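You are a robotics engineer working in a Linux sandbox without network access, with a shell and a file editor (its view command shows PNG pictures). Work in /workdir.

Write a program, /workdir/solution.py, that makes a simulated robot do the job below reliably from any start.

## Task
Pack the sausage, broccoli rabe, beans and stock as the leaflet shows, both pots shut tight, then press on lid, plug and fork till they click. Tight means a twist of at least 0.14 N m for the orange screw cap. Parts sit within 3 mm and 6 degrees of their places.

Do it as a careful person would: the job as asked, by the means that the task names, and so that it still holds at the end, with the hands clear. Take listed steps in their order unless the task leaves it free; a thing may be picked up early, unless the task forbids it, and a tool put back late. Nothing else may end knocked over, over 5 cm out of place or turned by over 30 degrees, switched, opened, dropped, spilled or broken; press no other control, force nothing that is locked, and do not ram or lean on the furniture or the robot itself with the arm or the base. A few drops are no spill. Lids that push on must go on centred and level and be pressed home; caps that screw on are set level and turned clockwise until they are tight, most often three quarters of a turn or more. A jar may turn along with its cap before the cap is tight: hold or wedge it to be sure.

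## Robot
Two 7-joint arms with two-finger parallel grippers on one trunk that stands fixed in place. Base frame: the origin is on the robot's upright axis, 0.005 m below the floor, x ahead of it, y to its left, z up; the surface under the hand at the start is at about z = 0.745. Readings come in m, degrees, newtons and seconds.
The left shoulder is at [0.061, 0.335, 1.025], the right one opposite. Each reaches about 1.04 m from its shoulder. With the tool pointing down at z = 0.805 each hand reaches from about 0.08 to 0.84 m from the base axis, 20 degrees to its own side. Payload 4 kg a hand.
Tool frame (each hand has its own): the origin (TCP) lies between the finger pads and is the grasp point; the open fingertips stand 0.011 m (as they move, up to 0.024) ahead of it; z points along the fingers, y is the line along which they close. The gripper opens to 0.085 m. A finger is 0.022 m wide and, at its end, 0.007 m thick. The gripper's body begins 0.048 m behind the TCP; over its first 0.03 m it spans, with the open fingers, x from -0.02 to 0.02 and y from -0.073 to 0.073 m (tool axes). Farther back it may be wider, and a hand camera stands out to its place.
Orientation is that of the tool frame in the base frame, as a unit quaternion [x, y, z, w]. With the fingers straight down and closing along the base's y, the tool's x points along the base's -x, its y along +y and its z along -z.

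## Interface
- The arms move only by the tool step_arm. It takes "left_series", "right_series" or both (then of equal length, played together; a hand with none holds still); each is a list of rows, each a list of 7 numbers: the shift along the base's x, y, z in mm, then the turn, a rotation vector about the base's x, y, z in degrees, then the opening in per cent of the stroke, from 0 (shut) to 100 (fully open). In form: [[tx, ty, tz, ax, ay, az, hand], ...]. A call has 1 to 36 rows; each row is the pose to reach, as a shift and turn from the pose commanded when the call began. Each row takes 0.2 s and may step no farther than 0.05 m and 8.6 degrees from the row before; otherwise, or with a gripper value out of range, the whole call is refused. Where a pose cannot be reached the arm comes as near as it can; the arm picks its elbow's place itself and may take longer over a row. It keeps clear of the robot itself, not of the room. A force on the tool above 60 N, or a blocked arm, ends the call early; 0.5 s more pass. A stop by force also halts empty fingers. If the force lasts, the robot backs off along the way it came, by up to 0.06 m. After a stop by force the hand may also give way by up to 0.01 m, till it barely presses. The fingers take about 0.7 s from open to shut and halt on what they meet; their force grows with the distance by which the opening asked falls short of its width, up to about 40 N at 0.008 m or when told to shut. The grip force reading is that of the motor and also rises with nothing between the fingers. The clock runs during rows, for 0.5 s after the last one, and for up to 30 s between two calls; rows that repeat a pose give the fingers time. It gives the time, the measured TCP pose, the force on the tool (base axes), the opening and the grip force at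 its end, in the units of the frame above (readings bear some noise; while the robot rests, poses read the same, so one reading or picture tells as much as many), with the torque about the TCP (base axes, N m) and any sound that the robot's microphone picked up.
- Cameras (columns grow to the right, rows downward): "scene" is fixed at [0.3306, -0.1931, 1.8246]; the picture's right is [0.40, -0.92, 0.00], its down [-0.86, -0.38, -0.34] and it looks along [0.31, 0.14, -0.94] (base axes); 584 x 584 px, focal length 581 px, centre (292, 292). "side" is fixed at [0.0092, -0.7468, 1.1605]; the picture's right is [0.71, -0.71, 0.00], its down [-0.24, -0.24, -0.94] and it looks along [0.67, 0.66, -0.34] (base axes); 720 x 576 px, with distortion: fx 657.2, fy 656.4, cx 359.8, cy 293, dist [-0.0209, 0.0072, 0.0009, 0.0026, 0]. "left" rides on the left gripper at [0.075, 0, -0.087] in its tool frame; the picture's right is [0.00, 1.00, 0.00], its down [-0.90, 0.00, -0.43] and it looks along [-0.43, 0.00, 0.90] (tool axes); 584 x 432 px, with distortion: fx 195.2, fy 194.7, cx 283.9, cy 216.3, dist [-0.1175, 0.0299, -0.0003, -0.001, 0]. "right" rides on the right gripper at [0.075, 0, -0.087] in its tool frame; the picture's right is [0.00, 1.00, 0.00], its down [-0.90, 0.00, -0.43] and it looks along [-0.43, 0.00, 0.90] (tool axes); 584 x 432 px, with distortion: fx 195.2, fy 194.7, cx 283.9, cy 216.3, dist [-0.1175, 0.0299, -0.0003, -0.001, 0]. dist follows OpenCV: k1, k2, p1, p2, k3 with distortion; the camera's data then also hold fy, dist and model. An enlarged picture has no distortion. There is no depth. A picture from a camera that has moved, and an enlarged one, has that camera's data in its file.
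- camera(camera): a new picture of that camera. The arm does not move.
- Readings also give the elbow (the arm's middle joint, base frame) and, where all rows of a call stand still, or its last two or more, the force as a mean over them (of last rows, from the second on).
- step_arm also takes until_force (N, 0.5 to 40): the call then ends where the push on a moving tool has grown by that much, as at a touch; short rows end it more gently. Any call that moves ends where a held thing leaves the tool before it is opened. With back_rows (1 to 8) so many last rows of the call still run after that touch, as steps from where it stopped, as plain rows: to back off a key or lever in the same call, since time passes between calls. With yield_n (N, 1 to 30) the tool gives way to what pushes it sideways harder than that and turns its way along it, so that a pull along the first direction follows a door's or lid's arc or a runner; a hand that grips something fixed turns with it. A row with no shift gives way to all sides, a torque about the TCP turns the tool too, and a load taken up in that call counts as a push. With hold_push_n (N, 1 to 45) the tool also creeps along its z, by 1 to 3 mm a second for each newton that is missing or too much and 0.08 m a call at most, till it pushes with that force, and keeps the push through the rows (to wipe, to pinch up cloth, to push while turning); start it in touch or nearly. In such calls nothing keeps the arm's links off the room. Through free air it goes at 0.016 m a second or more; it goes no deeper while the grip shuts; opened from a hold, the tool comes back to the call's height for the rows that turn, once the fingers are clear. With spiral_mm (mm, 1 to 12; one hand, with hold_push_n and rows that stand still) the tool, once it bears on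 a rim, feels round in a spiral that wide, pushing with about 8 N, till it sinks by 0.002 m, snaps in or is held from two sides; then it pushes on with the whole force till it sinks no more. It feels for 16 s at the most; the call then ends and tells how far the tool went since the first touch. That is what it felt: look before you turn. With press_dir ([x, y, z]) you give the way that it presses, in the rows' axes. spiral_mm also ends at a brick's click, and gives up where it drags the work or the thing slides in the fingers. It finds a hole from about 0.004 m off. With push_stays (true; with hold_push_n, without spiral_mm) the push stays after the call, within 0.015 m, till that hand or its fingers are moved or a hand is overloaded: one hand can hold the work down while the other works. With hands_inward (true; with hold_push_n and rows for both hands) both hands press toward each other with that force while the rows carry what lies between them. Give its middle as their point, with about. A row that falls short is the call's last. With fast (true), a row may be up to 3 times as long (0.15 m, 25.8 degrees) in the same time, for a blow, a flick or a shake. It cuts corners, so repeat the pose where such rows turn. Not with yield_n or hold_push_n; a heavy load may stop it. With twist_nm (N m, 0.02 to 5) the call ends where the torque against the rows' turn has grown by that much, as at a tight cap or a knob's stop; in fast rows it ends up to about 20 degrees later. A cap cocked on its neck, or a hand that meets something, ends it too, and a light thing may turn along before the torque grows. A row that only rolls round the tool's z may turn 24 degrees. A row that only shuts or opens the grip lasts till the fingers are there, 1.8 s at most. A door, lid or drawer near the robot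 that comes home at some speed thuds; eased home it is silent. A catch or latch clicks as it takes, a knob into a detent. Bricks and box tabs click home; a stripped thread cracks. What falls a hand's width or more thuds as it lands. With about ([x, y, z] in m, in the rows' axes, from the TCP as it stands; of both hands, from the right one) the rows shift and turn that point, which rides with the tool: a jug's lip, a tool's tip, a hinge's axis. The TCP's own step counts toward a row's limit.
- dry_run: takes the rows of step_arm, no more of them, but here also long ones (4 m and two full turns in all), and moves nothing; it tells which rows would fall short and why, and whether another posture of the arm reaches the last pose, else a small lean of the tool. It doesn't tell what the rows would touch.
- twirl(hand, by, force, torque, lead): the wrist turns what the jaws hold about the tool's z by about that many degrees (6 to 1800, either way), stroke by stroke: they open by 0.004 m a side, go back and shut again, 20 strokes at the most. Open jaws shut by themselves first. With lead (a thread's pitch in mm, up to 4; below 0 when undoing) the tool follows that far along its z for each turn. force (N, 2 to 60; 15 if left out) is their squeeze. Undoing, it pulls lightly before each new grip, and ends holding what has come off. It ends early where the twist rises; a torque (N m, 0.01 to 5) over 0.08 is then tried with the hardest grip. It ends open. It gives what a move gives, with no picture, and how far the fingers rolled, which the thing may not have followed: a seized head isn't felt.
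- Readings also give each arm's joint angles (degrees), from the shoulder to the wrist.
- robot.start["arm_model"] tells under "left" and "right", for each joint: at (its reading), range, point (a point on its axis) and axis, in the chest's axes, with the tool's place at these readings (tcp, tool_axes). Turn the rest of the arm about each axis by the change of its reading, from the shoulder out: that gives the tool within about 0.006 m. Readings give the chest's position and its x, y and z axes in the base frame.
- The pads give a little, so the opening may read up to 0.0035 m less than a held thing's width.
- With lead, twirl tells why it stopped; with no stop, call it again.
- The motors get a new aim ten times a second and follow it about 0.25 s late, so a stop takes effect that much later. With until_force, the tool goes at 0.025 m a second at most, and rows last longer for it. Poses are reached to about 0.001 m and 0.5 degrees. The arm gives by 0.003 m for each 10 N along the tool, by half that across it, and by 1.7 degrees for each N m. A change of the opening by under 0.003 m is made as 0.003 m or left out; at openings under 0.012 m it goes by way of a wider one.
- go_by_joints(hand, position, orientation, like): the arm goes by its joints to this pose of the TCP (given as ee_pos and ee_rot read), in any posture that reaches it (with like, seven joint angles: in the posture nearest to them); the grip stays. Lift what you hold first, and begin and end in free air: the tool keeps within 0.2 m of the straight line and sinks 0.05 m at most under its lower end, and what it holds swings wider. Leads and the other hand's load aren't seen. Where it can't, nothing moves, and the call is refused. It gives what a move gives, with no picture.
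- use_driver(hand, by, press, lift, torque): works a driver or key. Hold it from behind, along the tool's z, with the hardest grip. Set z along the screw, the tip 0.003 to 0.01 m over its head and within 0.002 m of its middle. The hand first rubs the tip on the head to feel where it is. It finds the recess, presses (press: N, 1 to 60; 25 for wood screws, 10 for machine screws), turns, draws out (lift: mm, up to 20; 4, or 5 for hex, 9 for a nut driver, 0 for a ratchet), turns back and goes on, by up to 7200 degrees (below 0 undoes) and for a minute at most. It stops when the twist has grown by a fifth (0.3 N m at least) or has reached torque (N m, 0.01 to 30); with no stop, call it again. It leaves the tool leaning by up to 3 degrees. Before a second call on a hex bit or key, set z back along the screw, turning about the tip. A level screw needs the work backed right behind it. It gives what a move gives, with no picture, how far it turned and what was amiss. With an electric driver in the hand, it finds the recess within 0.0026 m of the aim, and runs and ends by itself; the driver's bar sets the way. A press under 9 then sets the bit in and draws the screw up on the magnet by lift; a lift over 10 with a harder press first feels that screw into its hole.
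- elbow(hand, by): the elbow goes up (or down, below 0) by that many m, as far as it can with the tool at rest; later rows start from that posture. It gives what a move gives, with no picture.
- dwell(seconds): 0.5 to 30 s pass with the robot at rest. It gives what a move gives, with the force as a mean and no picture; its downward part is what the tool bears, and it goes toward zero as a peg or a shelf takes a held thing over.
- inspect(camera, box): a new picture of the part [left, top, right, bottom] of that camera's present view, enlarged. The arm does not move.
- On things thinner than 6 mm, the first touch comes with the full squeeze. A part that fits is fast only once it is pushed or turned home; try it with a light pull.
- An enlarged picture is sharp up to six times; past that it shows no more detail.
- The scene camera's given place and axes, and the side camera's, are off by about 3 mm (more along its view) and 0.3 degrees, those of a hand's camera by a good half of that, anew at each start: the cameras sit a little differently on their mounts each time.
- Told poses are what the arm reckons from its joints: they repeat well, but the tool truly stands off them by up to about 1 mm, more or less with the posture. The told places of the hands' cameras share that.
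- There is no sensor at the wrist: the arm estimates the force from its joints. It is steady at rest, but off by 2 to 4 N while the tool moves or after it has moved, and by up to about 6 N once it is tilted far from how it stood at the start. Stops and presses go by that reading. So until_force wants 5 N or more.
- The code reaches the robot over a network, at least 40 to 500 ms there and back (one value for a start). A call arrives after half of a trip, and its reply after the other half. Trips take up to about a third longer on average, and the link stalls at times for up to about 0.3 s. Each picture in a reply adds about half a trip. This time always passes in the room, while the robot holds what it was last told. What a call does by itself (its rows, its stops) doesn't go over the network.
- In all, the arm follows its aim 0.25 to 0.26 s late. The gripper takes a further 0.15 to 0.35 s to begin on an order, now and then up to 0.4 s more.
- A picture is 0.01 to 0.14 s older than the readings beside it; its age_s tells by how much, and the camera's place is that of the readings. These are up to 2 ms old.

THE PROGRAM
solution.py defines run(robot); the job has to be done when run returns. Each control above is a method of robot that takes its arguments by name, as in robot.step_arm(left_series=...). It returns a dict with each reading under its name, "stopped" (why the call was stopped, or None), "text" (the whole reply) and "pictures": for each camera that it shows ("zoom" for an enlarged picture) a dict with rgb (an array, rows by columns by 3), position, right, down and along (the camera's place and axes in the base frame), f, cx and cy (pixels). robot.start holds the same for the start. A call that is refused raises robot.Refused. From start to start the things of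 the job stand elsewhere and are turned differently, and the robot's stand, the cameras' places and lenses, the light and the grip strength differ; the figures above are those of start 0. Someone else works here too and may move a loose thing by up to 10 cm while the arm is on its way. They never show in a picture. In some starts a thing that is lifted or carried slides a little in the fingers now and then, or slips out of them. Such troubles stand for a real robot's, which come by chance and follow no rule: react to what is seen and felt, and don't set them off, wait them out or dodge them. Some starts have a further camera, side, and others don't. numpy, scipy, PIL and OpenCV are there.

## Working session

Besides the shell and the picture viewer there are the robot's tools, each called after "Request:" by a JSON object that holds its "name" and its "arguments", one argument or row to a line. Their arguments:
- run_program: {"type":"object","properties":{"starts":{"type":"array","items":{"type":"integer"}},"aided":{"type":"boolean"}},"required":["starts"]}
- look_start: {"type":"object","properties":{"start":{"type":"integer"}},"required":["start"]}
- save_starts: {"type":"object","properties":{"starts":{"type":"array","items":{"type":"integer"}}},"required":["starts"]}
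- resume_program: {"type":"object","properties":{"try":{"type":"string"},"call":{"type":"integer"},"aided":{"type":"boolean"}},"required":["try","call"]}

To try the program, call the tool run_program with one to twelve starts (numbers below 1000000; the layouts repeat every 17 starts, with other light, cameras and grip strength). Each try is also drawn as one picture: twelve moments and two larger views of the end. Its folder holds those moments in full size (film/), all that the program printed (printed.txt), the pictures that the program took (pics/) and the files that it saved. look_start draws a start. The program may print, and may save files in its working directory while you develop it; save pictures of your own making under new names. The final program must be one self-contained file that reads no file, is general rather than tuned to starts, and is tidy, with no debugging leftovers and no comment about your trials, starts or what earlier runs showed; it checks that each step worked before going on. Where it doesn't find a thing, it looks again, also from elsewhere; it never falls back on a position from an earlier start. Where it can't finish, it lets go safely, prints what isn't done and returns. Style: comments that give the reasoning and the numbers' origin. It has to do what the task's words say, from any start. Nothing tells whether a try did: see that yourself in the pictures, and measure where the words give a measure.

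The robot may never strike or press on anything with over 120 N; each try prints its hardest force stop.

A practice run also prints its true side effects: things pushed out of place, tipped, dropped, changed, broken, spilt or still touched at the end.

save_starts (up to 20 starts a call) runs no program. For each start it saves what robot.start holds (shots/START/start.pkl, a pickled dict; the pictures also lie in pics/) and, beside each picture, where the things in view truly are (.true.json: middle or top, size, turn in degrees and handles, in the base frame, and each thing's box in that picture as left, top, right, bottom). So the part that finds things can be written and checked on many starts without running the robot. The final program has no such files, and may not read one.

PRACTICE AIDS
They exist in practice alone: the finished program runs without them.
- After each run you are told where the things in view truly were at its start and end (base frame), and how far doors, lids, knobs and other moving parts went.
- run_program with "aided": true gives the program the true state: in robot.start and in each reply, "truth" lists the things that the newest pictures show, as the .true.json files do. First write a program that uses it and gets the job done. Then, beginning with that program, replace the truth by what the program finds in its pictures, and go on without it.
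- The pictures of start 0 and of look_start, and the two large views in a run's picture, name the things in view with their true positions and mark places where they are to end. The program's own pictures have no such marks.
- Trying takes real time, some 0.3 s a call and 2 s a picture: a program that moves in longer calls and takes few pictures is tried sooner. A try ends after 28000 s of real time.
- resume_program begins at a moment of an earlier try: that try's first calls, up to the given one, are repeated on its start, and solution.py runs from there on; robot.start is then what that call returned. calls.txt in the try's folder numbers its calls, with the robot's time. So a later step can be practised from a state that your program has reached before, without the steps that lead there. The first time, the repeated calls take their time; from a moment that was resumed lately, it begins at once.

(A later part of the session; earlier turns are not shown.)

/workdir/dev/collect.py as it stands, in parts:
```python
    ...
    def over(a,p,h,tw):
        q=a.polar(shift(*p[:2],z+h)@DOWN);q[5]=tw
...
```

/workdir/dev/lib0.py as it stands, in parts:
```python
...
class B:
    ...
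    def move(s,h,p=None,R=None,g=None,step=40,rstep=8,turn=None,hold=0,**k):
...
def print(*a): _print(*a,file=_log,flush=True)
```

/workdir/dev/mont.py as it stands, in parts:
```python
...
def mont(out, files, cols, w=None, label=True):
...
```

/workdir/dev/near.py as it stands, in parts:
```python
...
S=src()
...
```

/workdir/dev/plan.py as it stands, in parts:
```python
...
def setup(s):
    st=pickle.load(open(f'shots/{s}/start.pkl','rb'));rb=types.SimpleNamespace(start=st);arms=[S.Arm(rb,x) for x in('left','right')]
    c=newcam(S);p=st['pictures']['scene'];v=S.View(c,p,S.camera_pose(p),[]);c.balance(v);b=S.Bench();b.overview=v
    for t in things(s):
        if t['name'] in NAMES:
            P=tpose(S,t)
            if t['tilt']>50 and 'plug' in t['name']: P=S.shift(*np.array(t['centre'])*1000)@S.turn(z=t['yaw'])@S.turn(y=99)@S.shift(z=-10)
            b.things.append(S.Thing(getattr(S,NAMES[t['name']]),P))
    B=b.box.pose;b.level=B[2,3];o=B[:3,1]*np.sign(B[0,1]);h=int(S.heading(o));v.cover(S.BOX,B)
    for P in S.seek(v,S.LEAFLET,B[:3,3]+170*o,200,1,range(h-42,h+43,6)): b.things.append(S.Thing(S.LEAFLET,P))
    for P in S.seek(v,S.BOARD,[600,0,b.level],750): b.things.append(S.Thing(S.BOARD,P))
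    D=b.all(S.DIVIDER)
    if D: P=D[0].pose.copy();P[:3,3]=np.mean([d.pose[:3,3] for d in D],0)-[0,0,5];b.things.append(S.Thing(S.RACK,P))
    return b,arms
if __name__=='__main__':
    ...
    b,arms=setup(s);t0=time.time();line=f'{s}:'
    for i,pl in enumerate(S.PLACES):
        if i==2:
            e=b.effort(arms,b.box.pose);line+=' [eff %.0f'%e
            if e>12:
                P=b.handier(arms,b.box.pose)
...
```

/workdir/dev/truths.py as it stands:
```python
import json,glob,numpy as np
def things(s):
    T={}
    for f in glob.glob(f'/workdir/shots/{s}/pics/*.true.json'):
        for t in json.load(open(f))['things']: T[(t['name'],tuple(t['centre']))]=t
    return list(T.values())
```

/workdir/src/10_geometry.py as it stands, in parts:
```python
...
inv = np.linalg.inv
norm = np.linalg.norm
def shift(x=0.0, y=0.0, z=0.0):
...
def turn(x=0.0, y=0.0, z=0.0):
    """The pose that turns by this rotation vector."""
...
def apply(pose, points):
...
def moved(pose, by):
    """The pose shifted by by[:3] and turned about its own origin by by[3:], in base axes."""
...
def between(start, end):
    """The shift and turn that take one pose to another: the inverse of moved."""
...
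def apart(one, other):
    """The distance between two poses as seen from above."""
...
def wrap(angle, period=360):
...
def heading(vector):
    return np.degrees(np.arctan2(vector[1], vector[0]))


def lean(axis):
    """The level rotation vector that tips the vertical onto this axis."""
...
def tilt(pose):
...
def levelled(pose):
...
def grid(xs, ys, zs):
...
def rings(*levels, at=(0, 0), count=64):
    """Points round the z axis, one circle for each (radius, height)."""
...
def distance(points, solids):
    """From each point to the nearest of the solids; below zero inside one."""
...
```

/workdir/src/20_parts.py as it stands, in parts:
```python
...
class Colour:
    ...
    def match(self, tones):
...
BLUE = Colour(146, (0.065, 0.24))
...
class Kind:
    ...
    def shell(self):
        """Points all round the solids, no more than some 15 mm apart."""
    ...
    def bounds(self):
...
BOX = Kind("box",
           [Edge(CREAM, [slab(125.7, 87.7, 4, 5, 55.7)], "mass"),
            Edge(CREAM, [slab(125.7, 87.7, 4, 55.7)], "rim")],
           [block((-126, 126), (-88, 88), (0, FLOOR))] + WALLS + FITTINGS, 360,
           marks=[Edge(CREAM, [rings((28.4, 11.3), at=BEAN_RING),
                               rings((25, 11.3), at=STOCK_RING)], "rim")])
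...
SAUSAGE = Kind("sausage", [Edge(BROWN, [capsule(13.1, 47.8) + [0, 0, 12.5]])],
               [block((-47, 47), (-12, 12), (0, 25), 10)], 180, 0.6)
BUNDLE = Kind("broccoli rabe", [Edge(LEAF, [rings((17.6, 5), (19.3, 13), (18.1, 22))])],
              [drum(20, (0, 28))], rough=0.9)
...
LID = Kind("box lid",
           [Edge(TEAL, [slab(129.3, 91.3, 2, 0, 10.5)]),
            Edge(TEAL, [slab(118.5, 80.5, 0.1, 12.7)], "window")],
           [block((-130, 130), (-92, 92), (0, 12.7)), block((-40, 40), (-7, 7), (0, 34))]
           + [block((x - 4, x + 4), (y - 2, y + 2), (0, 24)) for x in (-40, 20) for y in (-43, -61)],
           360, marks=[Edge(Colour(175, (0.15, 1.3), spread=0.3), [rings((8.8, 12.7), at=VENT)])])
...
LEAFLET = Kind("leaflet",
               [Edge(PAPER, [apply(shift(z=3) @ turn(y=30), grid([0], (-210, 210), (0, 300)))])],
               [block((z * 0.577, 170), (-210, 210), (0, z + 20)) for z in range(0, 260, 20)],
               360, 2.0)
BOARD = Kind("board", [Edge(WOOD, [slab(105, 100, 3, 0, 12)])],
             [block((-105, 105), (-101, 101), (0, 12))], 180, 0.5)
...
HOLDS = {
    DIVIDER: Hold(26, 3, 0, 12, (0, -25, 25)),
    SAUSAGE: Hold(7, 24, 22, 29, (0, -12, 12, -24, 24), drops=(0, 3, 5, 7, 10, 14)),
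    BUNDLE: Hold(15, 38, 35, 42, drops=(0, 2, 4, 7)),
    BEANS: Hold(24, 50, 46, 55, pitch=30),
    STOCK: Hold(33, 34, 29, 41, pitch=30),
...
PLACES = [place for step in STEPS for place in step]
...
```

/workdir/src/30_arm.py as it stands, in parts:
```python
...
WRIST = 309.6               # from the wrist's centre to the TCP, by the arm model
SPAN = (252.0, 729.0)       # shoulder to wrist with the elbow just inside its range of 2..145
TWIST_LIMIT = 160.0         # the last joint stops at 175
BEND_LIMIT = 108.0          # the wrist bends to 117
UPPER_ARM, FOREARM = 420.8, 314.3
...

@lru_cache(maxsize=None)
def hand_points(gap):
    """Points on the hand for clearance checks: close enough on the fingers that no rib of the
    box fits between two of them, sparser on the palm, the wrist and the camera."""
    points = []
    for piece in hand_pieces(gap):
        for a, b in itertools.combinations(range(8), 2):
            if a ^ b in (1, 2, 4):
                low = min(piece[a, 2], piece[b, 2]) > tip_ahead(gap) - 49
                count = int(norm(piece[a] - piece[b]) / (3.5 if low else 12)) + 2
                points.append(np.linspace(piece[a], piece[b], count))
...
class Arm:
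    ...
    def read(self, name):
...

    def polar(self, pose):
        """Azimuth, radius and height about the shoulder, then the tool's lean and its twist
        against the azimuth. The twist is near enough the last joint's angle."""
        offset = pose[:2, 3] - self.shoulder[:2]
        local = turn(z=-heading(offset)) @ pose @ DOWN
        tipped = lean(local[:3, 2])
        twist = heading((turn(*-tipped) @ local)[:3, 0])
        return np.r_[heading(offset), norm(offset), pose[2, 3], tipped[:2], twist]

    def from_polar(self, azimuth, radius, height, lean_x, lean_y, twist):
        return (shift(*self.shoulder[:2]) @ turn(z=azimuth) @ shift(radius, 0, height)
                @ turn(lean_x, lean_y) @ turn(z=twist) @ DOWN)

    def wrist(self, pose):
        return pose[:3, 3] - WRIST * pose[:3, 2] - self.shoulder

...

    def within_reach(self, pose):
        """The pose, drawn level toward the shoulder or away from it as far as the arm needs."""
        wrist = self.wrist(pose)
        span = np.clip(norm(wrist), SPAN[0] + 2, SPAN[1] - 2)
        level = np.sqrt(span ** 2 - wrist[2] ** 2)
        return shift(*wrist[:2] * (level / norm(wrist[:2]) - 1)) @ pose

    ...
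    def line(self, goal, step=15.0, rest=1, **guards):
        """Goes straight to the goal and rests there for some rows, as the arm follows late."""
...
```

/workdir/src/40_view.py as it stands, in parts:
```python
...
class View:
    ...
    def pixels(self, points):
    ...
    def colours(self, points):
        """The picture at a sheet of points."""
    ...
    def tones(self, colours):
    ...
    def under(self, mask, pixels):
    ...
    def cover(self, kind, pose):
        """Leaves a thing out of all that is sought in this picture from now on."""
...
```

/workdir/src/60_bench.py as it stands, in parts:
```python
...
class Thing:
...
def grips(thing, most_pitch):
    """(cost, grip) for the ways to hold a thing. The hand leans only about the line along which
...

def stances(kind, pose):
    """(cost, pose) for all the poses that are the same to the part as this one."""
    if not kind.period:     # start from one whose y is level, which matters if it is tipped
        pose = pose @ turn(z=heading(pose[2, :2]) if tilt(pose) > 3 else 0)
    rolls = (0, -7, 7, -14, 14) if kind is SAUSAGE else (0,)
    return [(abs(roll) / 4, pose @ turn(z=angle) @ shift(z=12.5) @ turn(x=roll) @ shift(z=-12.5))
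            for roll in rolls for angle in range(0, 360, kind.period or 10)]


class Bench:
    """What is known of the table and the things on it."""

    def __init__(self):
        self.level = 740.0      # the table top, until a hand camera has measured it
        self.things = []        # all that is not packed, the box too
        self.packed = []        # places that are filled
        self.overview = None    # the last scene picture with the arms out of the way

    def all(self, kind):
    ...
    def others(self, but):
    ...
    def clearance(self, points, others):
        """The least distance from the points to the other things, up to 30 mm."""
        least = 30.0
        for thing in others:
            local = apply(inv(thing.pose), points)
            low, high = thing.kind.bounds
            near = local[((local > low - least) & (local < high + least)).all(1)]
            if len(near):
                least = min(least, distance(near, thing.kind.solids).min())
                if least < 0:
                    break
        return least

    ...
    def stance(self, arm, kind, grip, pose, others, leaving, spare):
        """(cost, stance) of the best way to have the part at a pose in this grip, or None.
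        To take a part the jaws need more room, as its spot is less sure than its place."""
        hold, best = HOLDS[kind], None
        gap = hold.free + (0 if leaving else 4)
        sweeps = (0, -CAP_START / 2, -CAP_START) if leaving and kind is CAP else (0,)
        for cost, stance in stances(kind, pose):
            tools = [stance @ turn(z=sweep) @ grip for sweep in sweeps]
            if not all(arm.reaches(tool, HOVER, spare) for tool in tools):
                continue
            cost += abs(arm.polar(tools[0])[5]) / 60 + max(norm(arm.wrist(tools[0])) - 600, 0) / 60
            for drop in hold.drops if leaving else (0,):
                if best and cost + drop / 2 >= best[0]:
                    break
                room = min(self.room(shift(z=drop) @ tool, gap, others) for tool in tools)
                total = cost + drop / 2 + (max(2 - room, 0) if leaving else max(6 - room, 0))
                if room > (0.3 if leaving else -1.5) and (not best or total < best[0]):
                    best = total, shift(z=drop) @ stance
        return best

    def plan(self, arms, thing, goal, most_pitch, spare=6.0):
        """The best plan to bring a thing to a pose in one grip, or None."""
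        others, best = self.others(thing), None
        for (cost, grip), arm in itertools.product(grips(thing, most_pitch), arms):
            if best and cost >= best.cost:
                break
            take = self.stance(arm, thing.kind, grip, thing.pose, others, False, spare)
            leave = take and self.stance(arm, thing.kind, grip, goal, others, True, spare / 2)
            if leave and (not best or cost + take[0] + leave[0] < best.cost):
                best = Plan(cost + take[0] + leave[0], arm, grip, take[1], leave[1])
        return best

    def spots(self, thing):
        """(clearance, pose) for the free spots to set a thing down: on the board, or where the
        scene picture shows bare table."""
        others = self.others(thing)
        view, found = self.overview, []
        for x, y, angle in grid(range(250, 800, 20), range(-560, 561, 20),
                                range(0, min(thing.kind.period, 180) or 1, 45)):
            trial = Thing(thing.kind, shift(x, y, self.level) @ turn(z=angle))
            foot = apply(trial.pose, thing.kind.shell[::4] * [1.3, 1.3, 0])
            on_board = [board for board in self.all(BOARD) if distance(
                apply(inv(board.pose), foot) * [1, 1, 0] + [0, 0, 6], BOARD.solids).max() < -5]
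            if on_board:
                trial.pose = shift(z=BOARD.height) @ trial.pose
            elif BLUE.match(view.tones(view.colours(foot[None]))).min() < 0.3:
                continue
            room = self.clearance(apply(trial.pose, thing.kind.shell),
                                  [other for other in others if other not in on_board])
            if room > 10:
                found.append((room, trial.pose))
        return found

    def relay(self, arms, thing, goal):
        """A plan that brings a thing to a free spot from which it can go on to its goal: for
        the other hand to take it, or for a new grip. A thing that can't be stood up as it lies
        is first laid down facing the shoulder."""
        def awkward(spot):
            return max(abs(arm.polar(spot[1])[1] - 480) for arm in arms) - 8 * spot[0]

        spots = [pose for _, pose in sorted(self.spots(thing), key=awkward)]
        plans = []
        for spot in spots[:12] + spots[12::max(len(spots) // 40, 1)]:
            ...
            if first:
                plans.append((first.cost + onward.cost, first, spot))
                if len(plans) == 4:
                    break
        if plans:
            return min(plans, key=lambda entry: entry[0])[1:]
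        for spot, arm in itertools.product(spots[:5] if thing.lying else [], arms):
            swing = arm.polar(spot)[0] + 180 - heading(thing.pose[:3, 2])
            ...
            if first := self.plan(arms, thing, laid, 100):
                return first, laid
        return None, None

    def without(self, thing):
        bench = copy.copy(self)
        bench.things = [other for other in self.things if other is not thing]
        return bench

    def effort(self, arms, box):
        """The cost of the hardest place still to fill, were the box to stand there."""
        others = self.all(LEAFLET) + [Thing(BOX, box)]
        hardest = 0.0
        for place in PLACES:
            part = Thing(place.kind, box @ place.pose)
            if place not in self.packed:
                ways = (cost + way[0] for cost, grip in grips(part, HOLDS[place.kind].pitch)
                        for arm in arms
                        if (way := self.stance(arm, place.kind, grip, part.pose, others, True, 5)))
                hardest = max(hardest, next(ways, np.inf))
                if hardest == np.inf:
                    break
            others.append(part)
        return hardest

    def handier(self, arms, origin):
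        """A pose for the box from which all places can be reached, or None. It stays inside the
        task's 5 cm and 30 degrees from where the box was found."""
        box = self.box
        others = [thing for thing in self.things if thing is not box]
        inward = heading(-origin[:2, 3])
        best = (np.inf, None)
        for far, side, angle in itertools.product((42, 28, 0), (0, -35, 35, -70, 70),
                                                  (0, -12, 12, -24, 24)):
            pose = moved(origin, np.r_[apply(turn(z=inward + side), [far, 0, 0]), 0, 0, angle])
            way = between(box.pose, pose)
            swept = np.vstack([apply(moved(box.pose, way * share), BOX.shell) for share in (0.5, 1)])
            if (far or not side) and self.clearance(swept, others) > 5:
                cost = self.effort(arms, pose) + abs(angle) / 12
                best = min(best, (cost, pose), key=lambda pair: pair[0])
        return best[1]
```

```bash
cd /workdir && kill -- -$(cat /tmp/bash_jobs.1000/1d7363a8e33a/pid); python - <<'E'
p='src/10_geometry.py';s=open(p).read()
s=s.replace("np.arctan2(vector[1], vector[0])","np.arctan2(vector[..., 1], vector[..., 0])");open(p,'w').write(s)
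p='src/30_arm.py';s=open(p).read()
a=s.index('    def polar(');b=s.index('    def from_polar(')
s=s[:a]+'''    def twist(self, poses):
        """The tool's turn against the line from the shoulder: near enough the last joint's."""
        yaw = np.arctan2(poses[..., 1, 0] + poses[..., 0, 1], poses[..., 0, 0] - poses[..., 1, 1])
        return wrap(np.degrees(yaw) - heading(poses[..., :3, 3] - self.shoulder))

    def polar(self, pose):
        """Azimuth, radius and height about the shoulder, then the tool's lean and twist."""
        offset = pose[:2, 3] - self.shoulder[:2]
        tipped = lean(apply(turn(z=-heading(offset)), -pose[:3, 2]))
        return np.r_[heading(offset), norm(offset), pose[2, 3], tipped[:2], self.twist(pose)]

'''+s[b:]
a=s.index('    def wrist(');b=s.index('    def within_reach(')
s=s[:a]+'''    def wrist(self, poses):
        return poses[..., :3, 3] - WRIST * poses[..., :3, 2] - self.shoulder

    def reaches(self, poses, rise=0.0, spare=0.0):
        """Whether each pose, and the one that much above it, can be had with the elbow up."""
        wrist = self.wrist(poses)
        spans = norm([wrist, wrist + [0, 0, rise]], axis=-1)
        span = np.clip(spans[0], *SPAN)[..., None]
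        along = wrist / span
        up = np.array([0, 0, 1.0]) - along[..., 2:] * along
        cos = (FOREARM ** 2 + span ** 2 - UPPER_ARM ** 2) / (2 * FOREARM * span)
        forearm = cos * along - np.sqrt(1 - cos ** 2) * up / norm(up, axis=-1, keepdims=True)
        return (((spans > SPAN[0] + spare) & (spans < SPAN[1] - spare)).all(0)
                & ((forearm * poses[..., :3, 2]).sum(-1) > np.cos(np.radians(BEND_LIMIT)))
                & (np.abs(self.twist(poses)) < TWIST_LIMIT - spare))

'''+s[b:]
open(p,'w').write(s)
p='src/60_bench.py';s=open(p).read()
a=s.index('def stances(');b=s.index('class Bench')
s=s[:a]+'''@lru_cache(maxsize=None)
def symmetries(kind):
    """Costs and turns that leave a part as it was. A sausage may also roll a little."""
    rolls, angles, _ = grid((0, -7, 7, -14, 14) if kind is SAUSAGE else [0],
                            range(0, 360, kind.period or 15), [0]).T
    return np.abs(rolls) / 4, np.array([turn(z=angle) @ shift(z=12.5) @ turn(x=roll)
                                        @ shift(z=-12.5) for roll, angle in zip(rolls, angles)])


'''+s[b:]
a=s.index('        for cost, stance in stances(');b=s.index('    def plan(')
s=s[:a]+'''        if not kind.period and tilt(pose) > 3:      # of a tipped one, start with its y level
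            pose = pose @ turn(z=heading(pose[2, :2]))
        costs, turns = symmetries(kind)
        tools = np.array([pose @ turns @ turn(z=sweep) @ grip for sweep in sweeps])
        costs = (costs + np.abs(arm.twist(tools[0])) / 60
                 + np.maximum(norm(arm.wrist(tools[0]), axis=1) - 600, 0) / 60)
        for index in sorted(np.flatnonzero(arm.reaches(tools, HOVER, spare).all(0)),
                            key=costs.item):
            for drop in hold.drops if leaving else (0,):
                cost = costs[index] + drop / 2
                if best and cost >= best[0]:
                    break
                room = min(self.room(shift(z=drop) @ tool, gap, others) for tool in tools[:, index])
                cost += max((2 if leaving else 6) - room, 0)
                if room > (0.3 if leaving else -1.0) and (not best or cost < best[0]):
                    best = cost, shift(z=drop) @ pose @ turns[index]
        return best

'''+s[b:]
s=s.replace('''                if least < 0:
''','''                if least < -1:
''')
s=s.replace('''        if not kind.period and tilt''','''        others = [other for other in others
                  if apart(other.pose, pose) < 170 + norm(other.kind.bounds[1][:2])]
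        if not kind.period and tilt''')
open(p,'w').write(s)
E
export OMP_NUM_THREADS=1 OPENBLAS_NUM_THREADS=1; (timeout 500 python dev/plan.py 0 1 2 3 4 5 6 7 8 > tmp/p1 2>&1 & timeout 500 python dev/plan.py 9 10 11 12 13 14 15 16 > tmp/p2 2>&1; wait); cat tmp/p1 tmp/p2
```

```text
0: div:r3 div:r3 [eff inf -> 11 [ -6.  27. -12.]] sau:r7 sau:r8 sau:r20 bro:r1 bro:r4 bro:r3>r3 bea:r2 sto:r0 gre:r1 ora:r1 box:FAIL plu:r5 for:l4 5s
1: div:l5 div:l5 [eff inf] sau:l14 sau:r16 sau:r10>l10 bro:r0>l3 bro:r7 bro:FAIL bea:l7 sto:r4 gre:l7 ora:FAIL box:l7 plu:r6>l4 for:l4 15s
2: div:l1 div:l1 [eff 5] sau:l6 sau:l6 sau:r13 bro:l1 bro:r2 bro:r3 bea:l1 sto:l0 gre:l1 ora:r1 box:l1 plu:l0 for:l5 2s
3: div:l2 div:r1 [eff 6] sau:r6 sau:r6 sau:r10 bro:r1 bro:r1 bro:r3 bea:r1 sto:r0 gre:r1 ora:r1 box:l3 plu:l1 for:l3 2s
4: div:l3 div:l3 [eff inf -> 8 [-28.  31.   0.]] sau:l9 sau:l6 sau:l19 bro:l4 bro:l16 bro:r11>l1 bea:l1 sto:l4 gre:l4 ora:l2 box:l4 plu:l1 for:l6 3s
5: div:l3 div:l4 [eff inf -> 6 [-20.  37.  12.]] sau:l15 sau:l13 sau:r14>l6 bro:l2 bro:l4 bro:r0>l3 bea:l4 sto:r4 gre:l5 ora:r0>l2 box:l3 plu:l1 for:l3 8s
6: div:l1 div:l2 [eff 5] sau:l7 sau:l12 sau:l17 bro:l1 bro:l1 bro:r0>l1 bea:l1 sto:l0 gre:l1 ora:l2 box:l1 plu:l2 for:l8 4s
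7: div:l2 div:l2 [eff 6] sau:l7 sau:l9 sau:r14 bro:r2 bro:l3 bro:r4>l3 bea:r2 sto:r1 gre:r2 ora:r2 box:l2 plu:l2 for:l2 4s
8: div:l2 div:r1 [eff 6] sau:r6 sau:r6 sau:r8 bro:r1 bro:r1 bro:r4 bea:r1 sto:r0 gre:r1 ora:r1 box:l2 plu:l1 for:l3 2s
9: div:l1 div:l2 [eff 5] sau:l6 sau:r8 sau:r12 bro:l1 bro:r2 bro:r1>l1 bea:l1 sto:l0 gre:l1 ora:l0 box:l1 plu:l0 for:l3 3s
10: div:r6 div:l6 [eff inf] sau:r13 sau:r10 sau:r12 bro:FAIL bro:r7 bro:FAIL bea:l4 sto:l6 gre:l4 ora:FAIL box:FAIL plu:r3 for:FAIL 24s
11: div:l2 div:l3 [eff 6] sau:l7 sau:l12 sau:r25 bro:r0>l1 bro:l5 bro:r1>l3 bea:l4 sto:l1 gre:l4 ora:r3 box:l3 plu:l1 for:l3 5s
12: div:l2 div:l2 [eff 5] sau:l10 sau:l13 sau:l23 bro:r2 bro:r4 bro:r4>l2 bea:l2 sto:l0 gre:l2 ora:l0 box:l1 plu:l0 for:l3 4s
13: div:l3 div:l5 [eff inf] sau:l9 sau:r17 sau:r6>l8 bro:r0>l2 bro:r9 bro:FAIL bea:l6 sto:l3 gre:l6 ora:l2 box:l3 plu:l2 for:l3 14s
14: div:r5 div:r3 [eff inf -> 10 [-41.   7.  12.]] sau:r7 sau:r8 sau:r12 bro:r2 bro:r2 bro:r4>r3 bea:r2 sto:r0 gre:r2 ora:r1 box:FAIL plu:r4 for:r9 9s
15: div:l1 div:l1 [eff 6] sau:r9 sau:r7 sau:l14 bro:l4 bro:r5 bro:r3>l1 bea:l1 sto:l5 gre:l1 ora:l2 box:l2 plu:l0 for:l4 4s
16: div:l2 div:l3 [eff 5] sau:l9 sau:l9 sau:r13>l5 bro:l2 bro:l7 bro:r7>l2 bea:l2 sto:l1 gre:l3 ora:r0>l1 box:l1 plu:l0 for:l2 5s
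```

```bash
cd /workdir && cat >> dev/data.py <<'E'
def mapimg(S,b,extra=(),k=.5):
    im=np.full((int(950*k),int(1500*k),3),255,np.uint8);f=lambda p:np.int32(np.c_[(750-p[:,1])*k,(1100-p[:,0])*k])
    for y in(330,-330): cv2.polylines(im,[f(S.rings((715,0),at=(60,y),count=200))],True,(150,150,255))
    for t in list(b.others(None))+list(extra):
        cv2.polylines(im,[cv2.convexHull(f(S.apply(t.pose,t.kind.shell)))],True,(255,0,0) if t in extra else (0,0,0));cv2.putText(im,t.kind.name[:3],tuple(f(t.pose[None,:3,3])[0]-[10,-3]),0,.35,(0,120,0))
        if t.kind.period==360: cv2.line(im,*map(tuple,f(S.apply(t.pose,[[0,0,0],[60,0,0]]))),(255,0,255))
    return im
E
cat > tmp/f.py <<'E'
import sys;sys.path.insert(0,'dev')
from plan import *
ims=[]
for s in(0,1,10,13,14,5):
    b,arms=setup(s);ims.append(mapimg(S,b))
mont('tmp/a.png',ims,2)
E
python tmp/f.py
```

```text
(no output)
```

View /workdir/tmp/a.png

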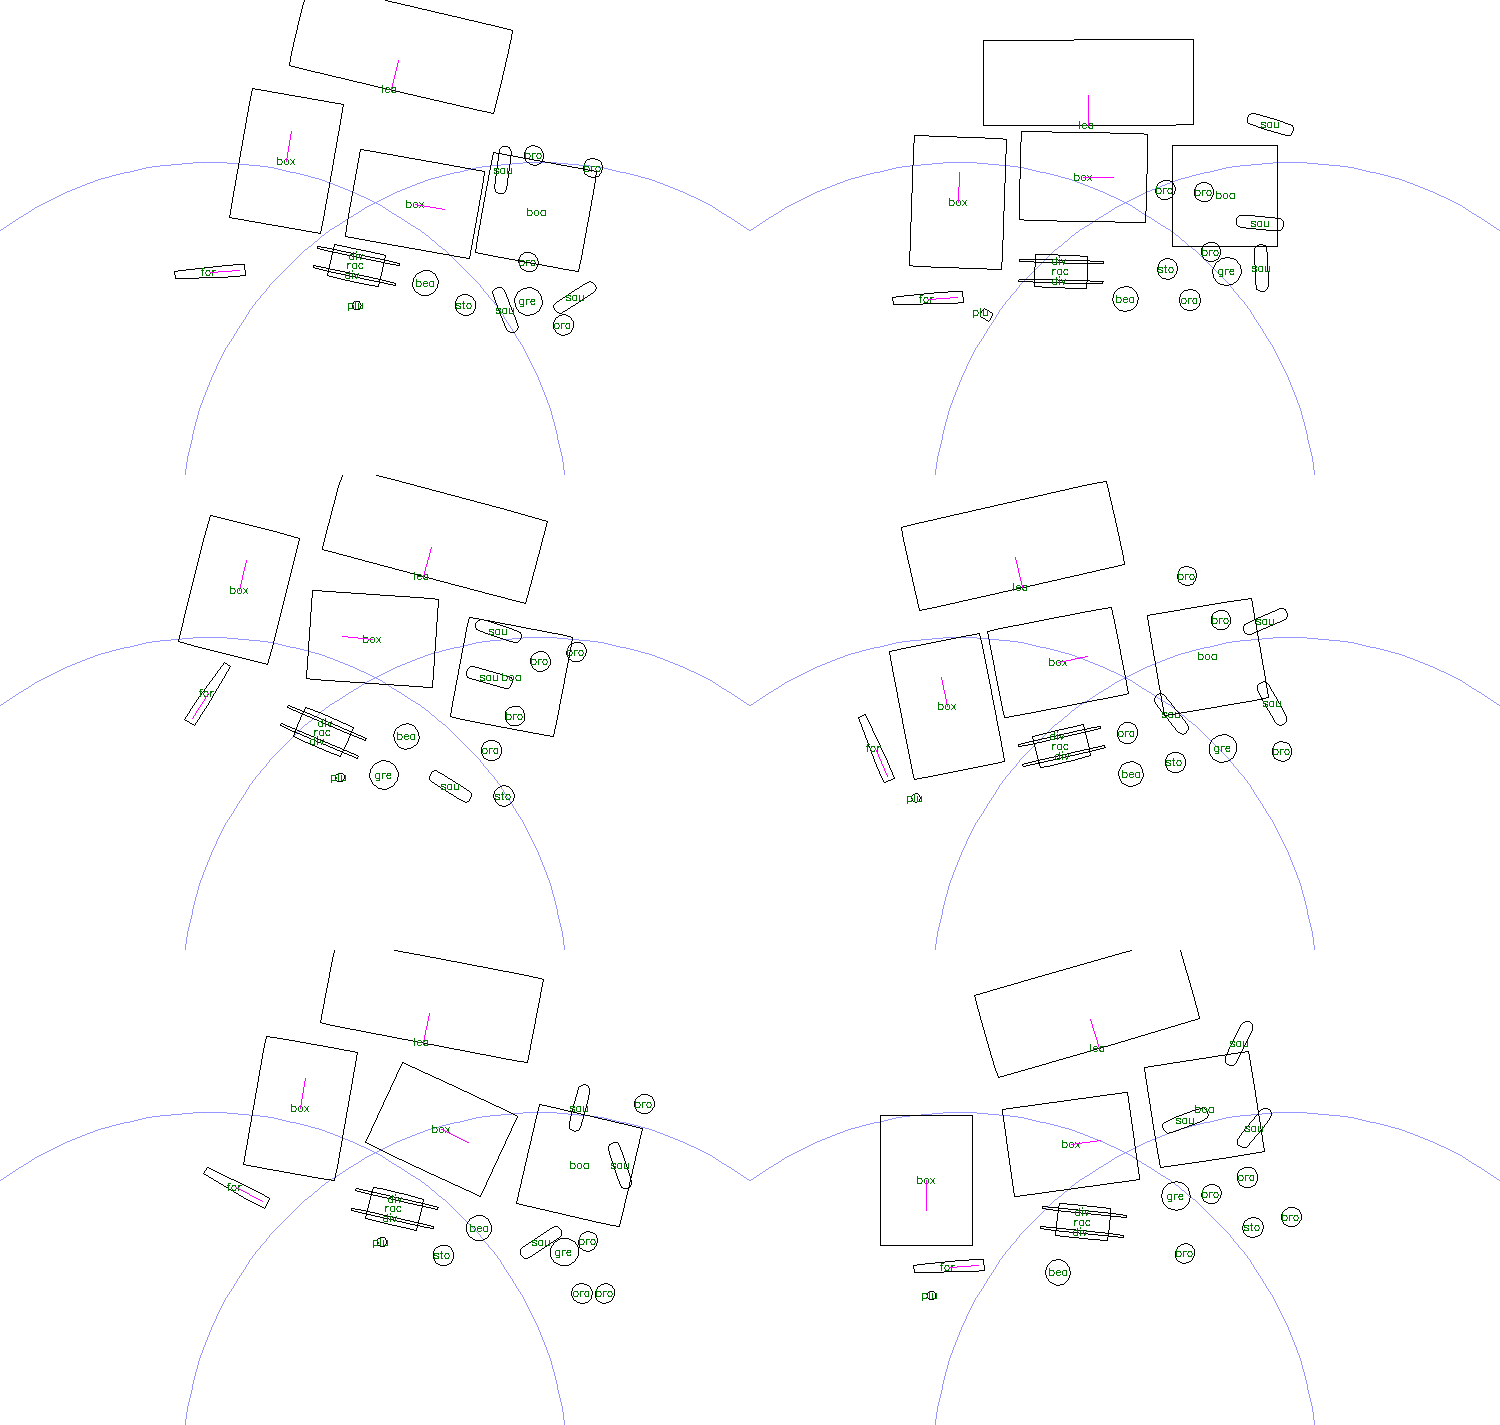

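```bash
cd /workdir && cat > tmp/f.py <<'E'
import sys;sys.path.insert(0,'dev')
from plan import *
b,arms=setup(0);t=b.all(S.LID)[0];pl=S.PLACES[12];print(t.pose,b.level);b.packed=S.PLACES[:12]
for c,g in S.grips(t,45):
    o=b.others(t);T=t.pose@g;print(c,arms[0].reaches(T,60,6),round(b.room(T,26,o),1),arms[0].polar(T),end=' | ');T=b.box.pose@pl.pose@g;print(arms[0].reaches(T,60,3),round(b.room(T,22,o),1),arms[0].polar(T))
E
python tmp/f.py
```

```text
[[  1.   0.   0. 778.]
 [ -0.   1.   0. 177.]
 [  0.   0.   1. 745.]
 [  0.   0.   0.   1.]] 745.0
0.0 False 30.0 [-12. 734. 785.  -0.  -0.   2.] | False 13.8 [-33. 753. 833.  -0.   0. -67.]
0.0 False 30.0 [ -12.  734.  785.    0.    0. -178.] | False 13.8 [-33. 753. 833.   0.  -0. 113.]
2.0 True 30.0 [-12. 731. 787.   0. -10.   2.] | False 14.1 [-33. 752. 835.  -9.  -4. -67.]
2.0 False 30.0 [ -12.  737.  787.   -0.   10. -178.] | False 17.3 [-33. 754. 835.   9.   4. 113.]
2.0 False 30.0 [-12. 737. 787.  -0.  10.   2.] | False 17.3 [-33. 754. 835.   9.   4. -67.]
2.0 False 30.0 [ -12.  731.  787.    0.  -10. -178.] | False 14.1 [-33. 752. 835.  -9.  -4. 113.]
4.0 True 30.0 [-12. 728. 787.   1. -20.   2.] | False 14.5 [-33. 751. 835. -18.  -8. -67.]
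4.0 False 30.0 [ -12.  740.  787.   -1.   20. -178.] | False 19.9 [-33. 756. 835.  18.   8. 113.]
4.0 False 30.0 [-12. 740. 787.  -1.  20.   2.] | False 19.9 [-33. 756. 835.  18.   8. -67.]
4.0 False 30.0 [ -12.  728.  787.    1.  -20. -178.] | False 14.5 [-33. 751. 835. -18.  -8. 113.]
6.0 True 30.0 [-12. 725. 787.   1. -30.   2.] | True 15.1 [-32. 750. 835. -28. -11. -68.]
6.0 False 30.0 [ -12.  743.  787.   -1.   30. -178.] | False 21.1 [-34. 757. 835.  27.  12. 114.]
6.0 False 30.0 [-12. 743. 787.  -1.  30.   2.] | False 21.1 [-34. 757. 835.  27.  12. -66.]
6.0 False 30.0 [ -12.  725.  787.    1.  -30. -178.] | True 15.1 [-32. 750. 835. -28. -11. 112.]
9.0 True 30.0 [-12. 721. 786.   2. -45.   2.] | True 16.3 [-32. 748. 834. -42. -17. -68.]
9.0 False 30.0 [ -12.  747.  786.   -2.   45. -178.] | False 21.1 [-34. 758. 834.  41.  18. 114.]
```

```bash
cd /workdir && python - <<'E'
p='src/60_bench.py';s=open(p).read()
a=s.index('    def effort(')
s=s[:a]+'''    def effort(self, arms, box):
        """What filling the remaining places would cost, were the box to stand there. A place
        out of reach counts 100. The lid is too large to be handed over."""
        others = self.all(LEAFLET) + [Thing(BOX, box)]
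        lid_arms = [nearest(arms, lid.pose) for lid in self.all(LID)]
        total = 0.0
        for place in PLACES:
            part = Thing(place.kind, box @ place.pose)
            if place not in self.packed:
                total += next((cost + way[0] for cost, grip in grips(part, HOLDS[place.kind].pitch)
                               for arm in (lid_arms if place.kind is LID and lid_arms else arms)
                               if (way := self.stance(arm, place.kind, grip, part.pose, others,
                                                      True, 5))), 100)
            others.append(part)
        return total

    def handier(self, arms):
        """A pose nearer the robot to which the box can slide so that more of its places come
        within reach, or None. Short slides are preferred: they need not be undone."""
        box = self.box
        best = (self.effort(arms, box.pose) - 50, None)
        if best[0] < 50:
            return None
        others = [thing for thing in self.things if thing is not box]
        for far, side, angle in grid((25, 42, 70, 100), (0, -30, 30, -60, 60), (0, -10, 10, -22, 22)):
            way = np.r_[apply(turn(z=heading(-box.pose[:2, 3]) + side), [far, 0, 0]), 0, 0, angle]
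            if all(self.clearance(apply(moved(box.pose, way * share), BOX.shell), others) > 7 * share
                   for share in (1, 0.65, 0.3)):
                pose = moved(box.pose, way)
                cost = self.effort(arms, pose) + abs(angle) / 3 + 25 * (far > STRAY)
                best = min(best, (cost, pose), key=lambda pair: pair[0])
        return best[1]
'''
s=s.replace('''    """Costs and turns that leave a part as it was. A sausage may also roll a little."""
    rolls, angles, _ = grid((0, -7, 7, -14, 14) if kind is SAUSAGE else [0],
                            range(0, 360, kind.period or 15), [0]).T
    return np.abs(rolls) / 4, np.array([turn(z=angle) @ shift(z=12.5) @ turn(x=roll)
                                        @ shift(z=-12.5) for roll, angle in zip(rolls, angles)])
''','''    """Costs and turns that leave a part as it was. A sausage may also be rolled a little, and a
    bundle stood on the edge of its foot, from where it falls flat."""
    rolls = [(0, np.eye(4))]
    if kind is SAUSAGE:
        rolls += [(abs(roll) / 4, shift(z=12.5) @ turn(x=roll) @ shift(z=-12.5))
                  for roll in (-7, 7, -14, 14)]
    if kind is BUNDLE and leaving:
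        rolls += [(5, shift(z=2.7) @ turn(x=roll)) for roll in (-8, 8)]
    costs, turns = zip(*[(cost, turn(z=angle) @ roll) for cost, roll in rolls
                         for angle in range(0, 360, kind.period or 15)])
    return np.array(costs), np.array(turns)


def nearest(arms, pose):
    return min(arms, key=lambda arm: arm.polar(pose)[1])
''').replace("def symmetries(kind):","def symmetries(kind, leaving):").replace("symmetries(kind)\n","symmetries(kind, leaving)\n")
a=s.index('    def spots(');b=s.index('    def relay(')
s=s[:a]+'''    def spots(self, thing):
        """(clearance, pose) for the free spots to set a thing down: on the board, or where the
        scene picture shows the table or showed a part."""
        others = self.others(thing)
        view, found = self.overview, []
        margin = 1 + 8 / thing.kind.bounds[1] * [1, 1, 0]
        for x, y, angle in grid(range(250, 800, 25), range(-550, 551, 25),
                                range(0, min(thing.kind.period, 180) or 1, 45)):
            pose = shift(x, y, self.level) @ turn(z=angle + heading(thing.pose[:3, 0]))
            foot = apply(pose, thing.kind.shell[::4] * margin)
            boards = [board for board in self.all(BOARD) if distance(
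                apply(inv(board.pose), foot + [0, 0, 6]), BOARD.solids).max() < 0]
            if boards:
                pose = shift(z=BOARD.height) @ pose
            elif not ((BLUE.match(view.tones(view.colours(foot[None])))[0] > 0.3)
                      | view.under(view.covered, view.pixels(foot))).mean() > 0.95:
                continue
            room = self.clearance(apply(pose, thing.kind.shell),
                                  [other for other in others if other not in boards])
            if room > 10 and all(distance(apply(inv(pose), other.pose[None, :3, 3]),
                                          thing.kind.solids)[0] > 10
                                 for other in others if other not in boards):
                found += [(room, pose @ turn(z=end))
                          for end in range(0, thing.kind.period or 1, 180)]
        return found

'''+s[b:]
s=s.replace("return max(abs(arm.polar(spot[1])[1] - 480) for arm in arms) - 8 * spot[0]","""return (max(abs(nearest(arms, end).polar(spot[1])[1] - 500) for end in (thing.pose, goal))
                    - 8 * spot[0])""")
open(p,'w').write(s)
p='src/20_parts.py';s=open(p).read()
s+='''STRAY = 45.0        # how far the box may end from where it stood; the task allows 50
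''';open(p,'w').write(s)
p='dev/plan.py';s=open(p).read()
s=s.replace("if e>12:","if 1:").replace("    return b,arms","    for t in b.things: v.cover(t.kind,t.pose)\n    return b,arms");open(p,'w').write(s)
E
export OMP_NUM_THREADS=1 OPENBLAS_NUM_THREADS=1; (timeout 500 python dev/plan.py 0 1 4 5 > tmp/p1 2>&1 & timeout 500 python dev/plan.py 10 11 13 14 > tmp/p2 2>&1; wait); cat tmp/p1 tmp/p2
```

```text
Traceback (most recent call last):
  File "/workdir/dev/plan.py", line 27, in <module>
    P=b.handier(arms,b.box.pose)
TypeError: Bench.handier() takes 2 positional arguments but 3 were given
Traceback (most recent call last):
  File "/workdir/dev/plan.py", line 27, in <module>
    P=b.handier(arms,b.box.pose)
TypeError: Bench.handier() takes 2 positional arguments but 3 were given
```

```bash
cd /workdir && sed -i 's/b.handier(arms,b.box.pose)/b.handier(arms)/' dev/plan.py; export OMP_NUM_THREADS=1 OPENBLAS_NUM_THREADS=1; (timeout 500 python dev/plan.py 0 1 4 5 > tmp/p1 2>&1 & timeout 500 python dev/plan.py 10 11 13 14 > tmp/p2 2>&1; wait); cat tmp/p1 tmp/p2
```

```text
0: div:r3 div:r3 [eff 57] sau:r6 sau:r9 sau:r20 bro:r1 bro:r4 bro:r11 bea:r2 sto:r0 gre:r2 ora:r1 box:l9 plu:r4 for:l4 4s
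1: div:l5 div:l5 [eff 173 -> 51 [-38.  17.   0.]] sau:r12 sau:r15 sau:r22 bro:r10 bro:r7 bro:r14 bea:l5 sto:r2 gre:l6 ora:l2 box:l3 plu:r7>l3 for:l4 8s
4: div:l3 div:l3 [eff 55] sau:l10 sau:l6 sau:FAIL bro:l10 bro:l17 bro:l11>l2 bea:l1 sto:l4 gre:l4 ora:l2 box:l5 plu:l1 for:l10 28s
5: div:l3 div:l4 [eff 50] sau:r13 sau:l12 sau:r13>l7 bro:l2 bro:l5 bro:r14 bea:l6 sto:r2 gre:l6 ora:r3 box:l4 plu:l2 for:l3 7s
10: div:r6 div:l6 [eff 469 -> 174 [-36. -21.  10.]] sau:r11 sau:r9 sau:r11 bro:r12 bro:r5 bro:r4 bea:l3 sto:l5 gre:l2 ora:FAIL box:FAIL plu:r2 for:l12 10s
11: div:l2 div:l3 [eff 34] sau:l7 sau:l12 sau:r25 bro:r11 bro:l7 bro:l14 bea:l4 sto:l1 gre:l4 ora:r3 box:l3 plu:l1 for:l3 6s
13: div:l3 div:l5 [eff 53] sau:l9 sau:r17 sau:r6>l7 bro:l14 bro:r9 bro:r18 bea:l6 sto:l3 gre:l6 ora:l2 box:l3 plu:l2 for:l3 5s
14: div:r5 div:r3 [eff 163 -> 72 [-25.   4.  22.]] sau:r7 sau:r8 sau:r13 bro:r2 bro:r3 bro:r12 bea:r3 sto:r1 gre:r3 ora:r1 box:l12 plu:r4 for:r9 6s
```

```bash
cd /workdir && python - <<'E'
p='src/60_bench.py';s=open(p).read()
a=s.index('    def effort(');b=s.index('    def handier(')
s=s[:a]+'''    def effort(self, arms, box):
        """What the remaining work in and right beside the box would cost, were it to stand there.
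        What can't be got at counts 100. The lid is too large to be handed over."""
        def cost_of(part, arms, others, leaving):
            return next((cost + way[0] for cost, grip in grips(part, HOLDS[part.kind].pitch)
                         for arm in arms if (way := self.stance(
                             arm, part.kind, grip, part.pose, others, leaving, 5))), 100)

        others = self.all(LEAFLET) + [Thing(BOX, box)]
        total = sum(cost_of(part, arms, others + self.all(BOARD), False)
                    for part in self.all(SAUSAGE) + self.all(FORK)
                    if self.clearance(apply(part.pose, part.kind.shell), others) < 25)
        lid_arms = [nearest(arms, lid.pose) for lid in self.all(LID)] or arms
        for place in PLACES:
            part = Thing(place.kind, box @ place.pose)
            if place not in self.packed:
                total += cost_of(part, lid_arms if place.kind is LID else arms, others, True)
            others.append(part)
        return total

'''+s[b:]
s=s.replace('''        if plans:
            return min(plans, key=lambda entry: entry[0])[1:]
''','''        if plans:
            return min(plans, key=lambda plan: plan.cost)
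''').replace("plans.append((first.cost + onward.cost, first, spot))","first.cost += onward.cost + 6\n                plans.append(first)").replace('''                return first, laid
        return None, None
''','''                return first
        return None

    def choose(self, arms, places):
        """The next move toward filling one of these places: a thing, a plan, and the place,
        which is None if the thing only goes to a free spot for now."""
        moves = []
        for place in places:
            for thing in self.all(place.kind):
                plan = self.plan(arms, thing, self.box.pose @ place.pose, HOLDS[place.kind].pitch)
                moves.append((plan.cost if plan else np.inf, thing, plan, place))
        _, thing, plan, place = min(moves, key=lambda move: move[0])
        if not plan or plan.cost > 12:
            relay = self.relay(arms, thing, self.box.pose @ place.pose)
            if relay and (not plan or relay.cost < plan.cost):
                return thing, relay, None
        return thing, plan, place
''')
open(p,'w').write(s)
p='dev/plan.py';s=open(p).read();a=s.index("    for i,pl in enumerate")
s=s[:a]+'''    for i,step in enumerate(S.STEPS):
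        if i and (P:=b.handier(arms)) is not None: line+=' [%.0f->%.0f %s]'%(b.effort(arms,b.box.pose),b.effort(arms,P),S.between(b.box.pose,P)[[0,1,5]]);b.box.pose=P
        for _ in range(9):
            todo=[p for p in step if p not in b.packed]
            if not todo: break
            if not any(b.all(p.kind) for p in todo): b.packed+=todo;line+=' ?';break
            t,p,pl=b.choose(arms,todo);line+=' '+t.kind.name[:3]
            if not p: line+=':FAIL';b.things.remove(t);b.packed.append(pl)
            elif pl: line+=':%s%.0f'%(p.arm.side[0],p.cost);b.things.remove(t);b.packed.append(pl)
            else: line+=':%s%.0f>'%(p.arm.side[0],p.cost);t.pose=p.leave if S.tilt(p.leave)>50 else S.levelled(p.leave)
    print(line,'%.0fs'%(time.time()-t0),flush=True)
''';open(p,'w').write(s)
E
export OMP_NUM_THREADS=1 OPENBLAS_NUM_THREADS=1; (timeout 500 python dev/plan.py 0 1 4 5 6 > tmp/p1 2>&1 & timeout 500 python dev/plan.py 10 11 12 13 14 > tmp/p2 2>&1; wait); cat tmp/p1 tmp/p2
```

```text
0: div:r2 div:r4 sau:r6 sau:r9 sau:r20 bro:r1 bro:r4 bro:r11 sto:r0 bea:r2 ora:r1 gre:r2 box:l9 plu:r4 for:l4 10s
1: div:l5 div:l5 [173->51 [-38.  17.   0.]] sau:r12 sau:r14> sau:l6 sau:r22 bro:l5 bro:r11 bro:r14 sto:r2 bea:l5 ora:l2 gre:l6 box:l3 plu:r16> plu:l3 for:l4 21s
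4: div:l3 div:l3 [155->35 [-33.  26.   0.]] sau:l6 sau:l6 sau:l22 bro:l2 bro:r16> bro:l2 bro:l20> bro:l3 bea:l1 sto:l4 ora:l2 gre:l4 box:l4 plu:l1 for:l4 9s
5: div:l3 div:l4 sau:l12 sau:r13 sau:r26> sau:l7 bro:l2 bro:l5 bro:r14 sto:r2 bea:l6 ora:r3 gre:l6 box:l4 plu:l2 for:l3 15s
6: div:l1 div:l2 sau:l6 sau:l13 sau:l17 bro:l0 bro:l1 bro:l11 sto:l0 bea:l1 gre:l1 ora:l2 box:l1 plu:l2 for:l8 15s
10: div:l6 div:r6 [469->174 [-36. -21.  10.]] sau:r7 sau:r9 sau:r16 bro:r3 bro:r5 bro:r14 bea:l3 sto:l5 gre:l2 ora:FAIL box:FAIL plu:r2 for:l12 19s
11: div:l2 div:l3 sau:l6 sau:l14 sau:r25 bro:l5 bro:r11 bro:r9> bro:l3 sto:l1 bea:l4 ora:r3 gre:l4 box:l3 plu:l1 for:l3 18s
12: div:l2 div:l2 sau:l9 sau:l15 sau:l23 bro:r2 bro:r4 bro:r11> bro:l2 sto:l0 bea:l2 ora:l0 gre:l2 box:l1 plu:l0 for:l3 16s
13: div:l3 div:l5 sau:l8 sau:r13> sau:l6 sau:r20> sau:l7 bro:l7 bro:r16 bro:r16> bro:l2 sto:l3 bea:l6 ora:l2 gre:l6 box:l3 plu:l2 for:l3 13s
14: div:r3 div:r5 [163->72 [-25.   4.  22.]] sau:r6 sau:r9 sau:r13 bro:r2 bro:r3 bro:r12 sto:r1 bea:r3 ora:r1 gre:r3 box:l12 plu:r4 for:r9 12s
```

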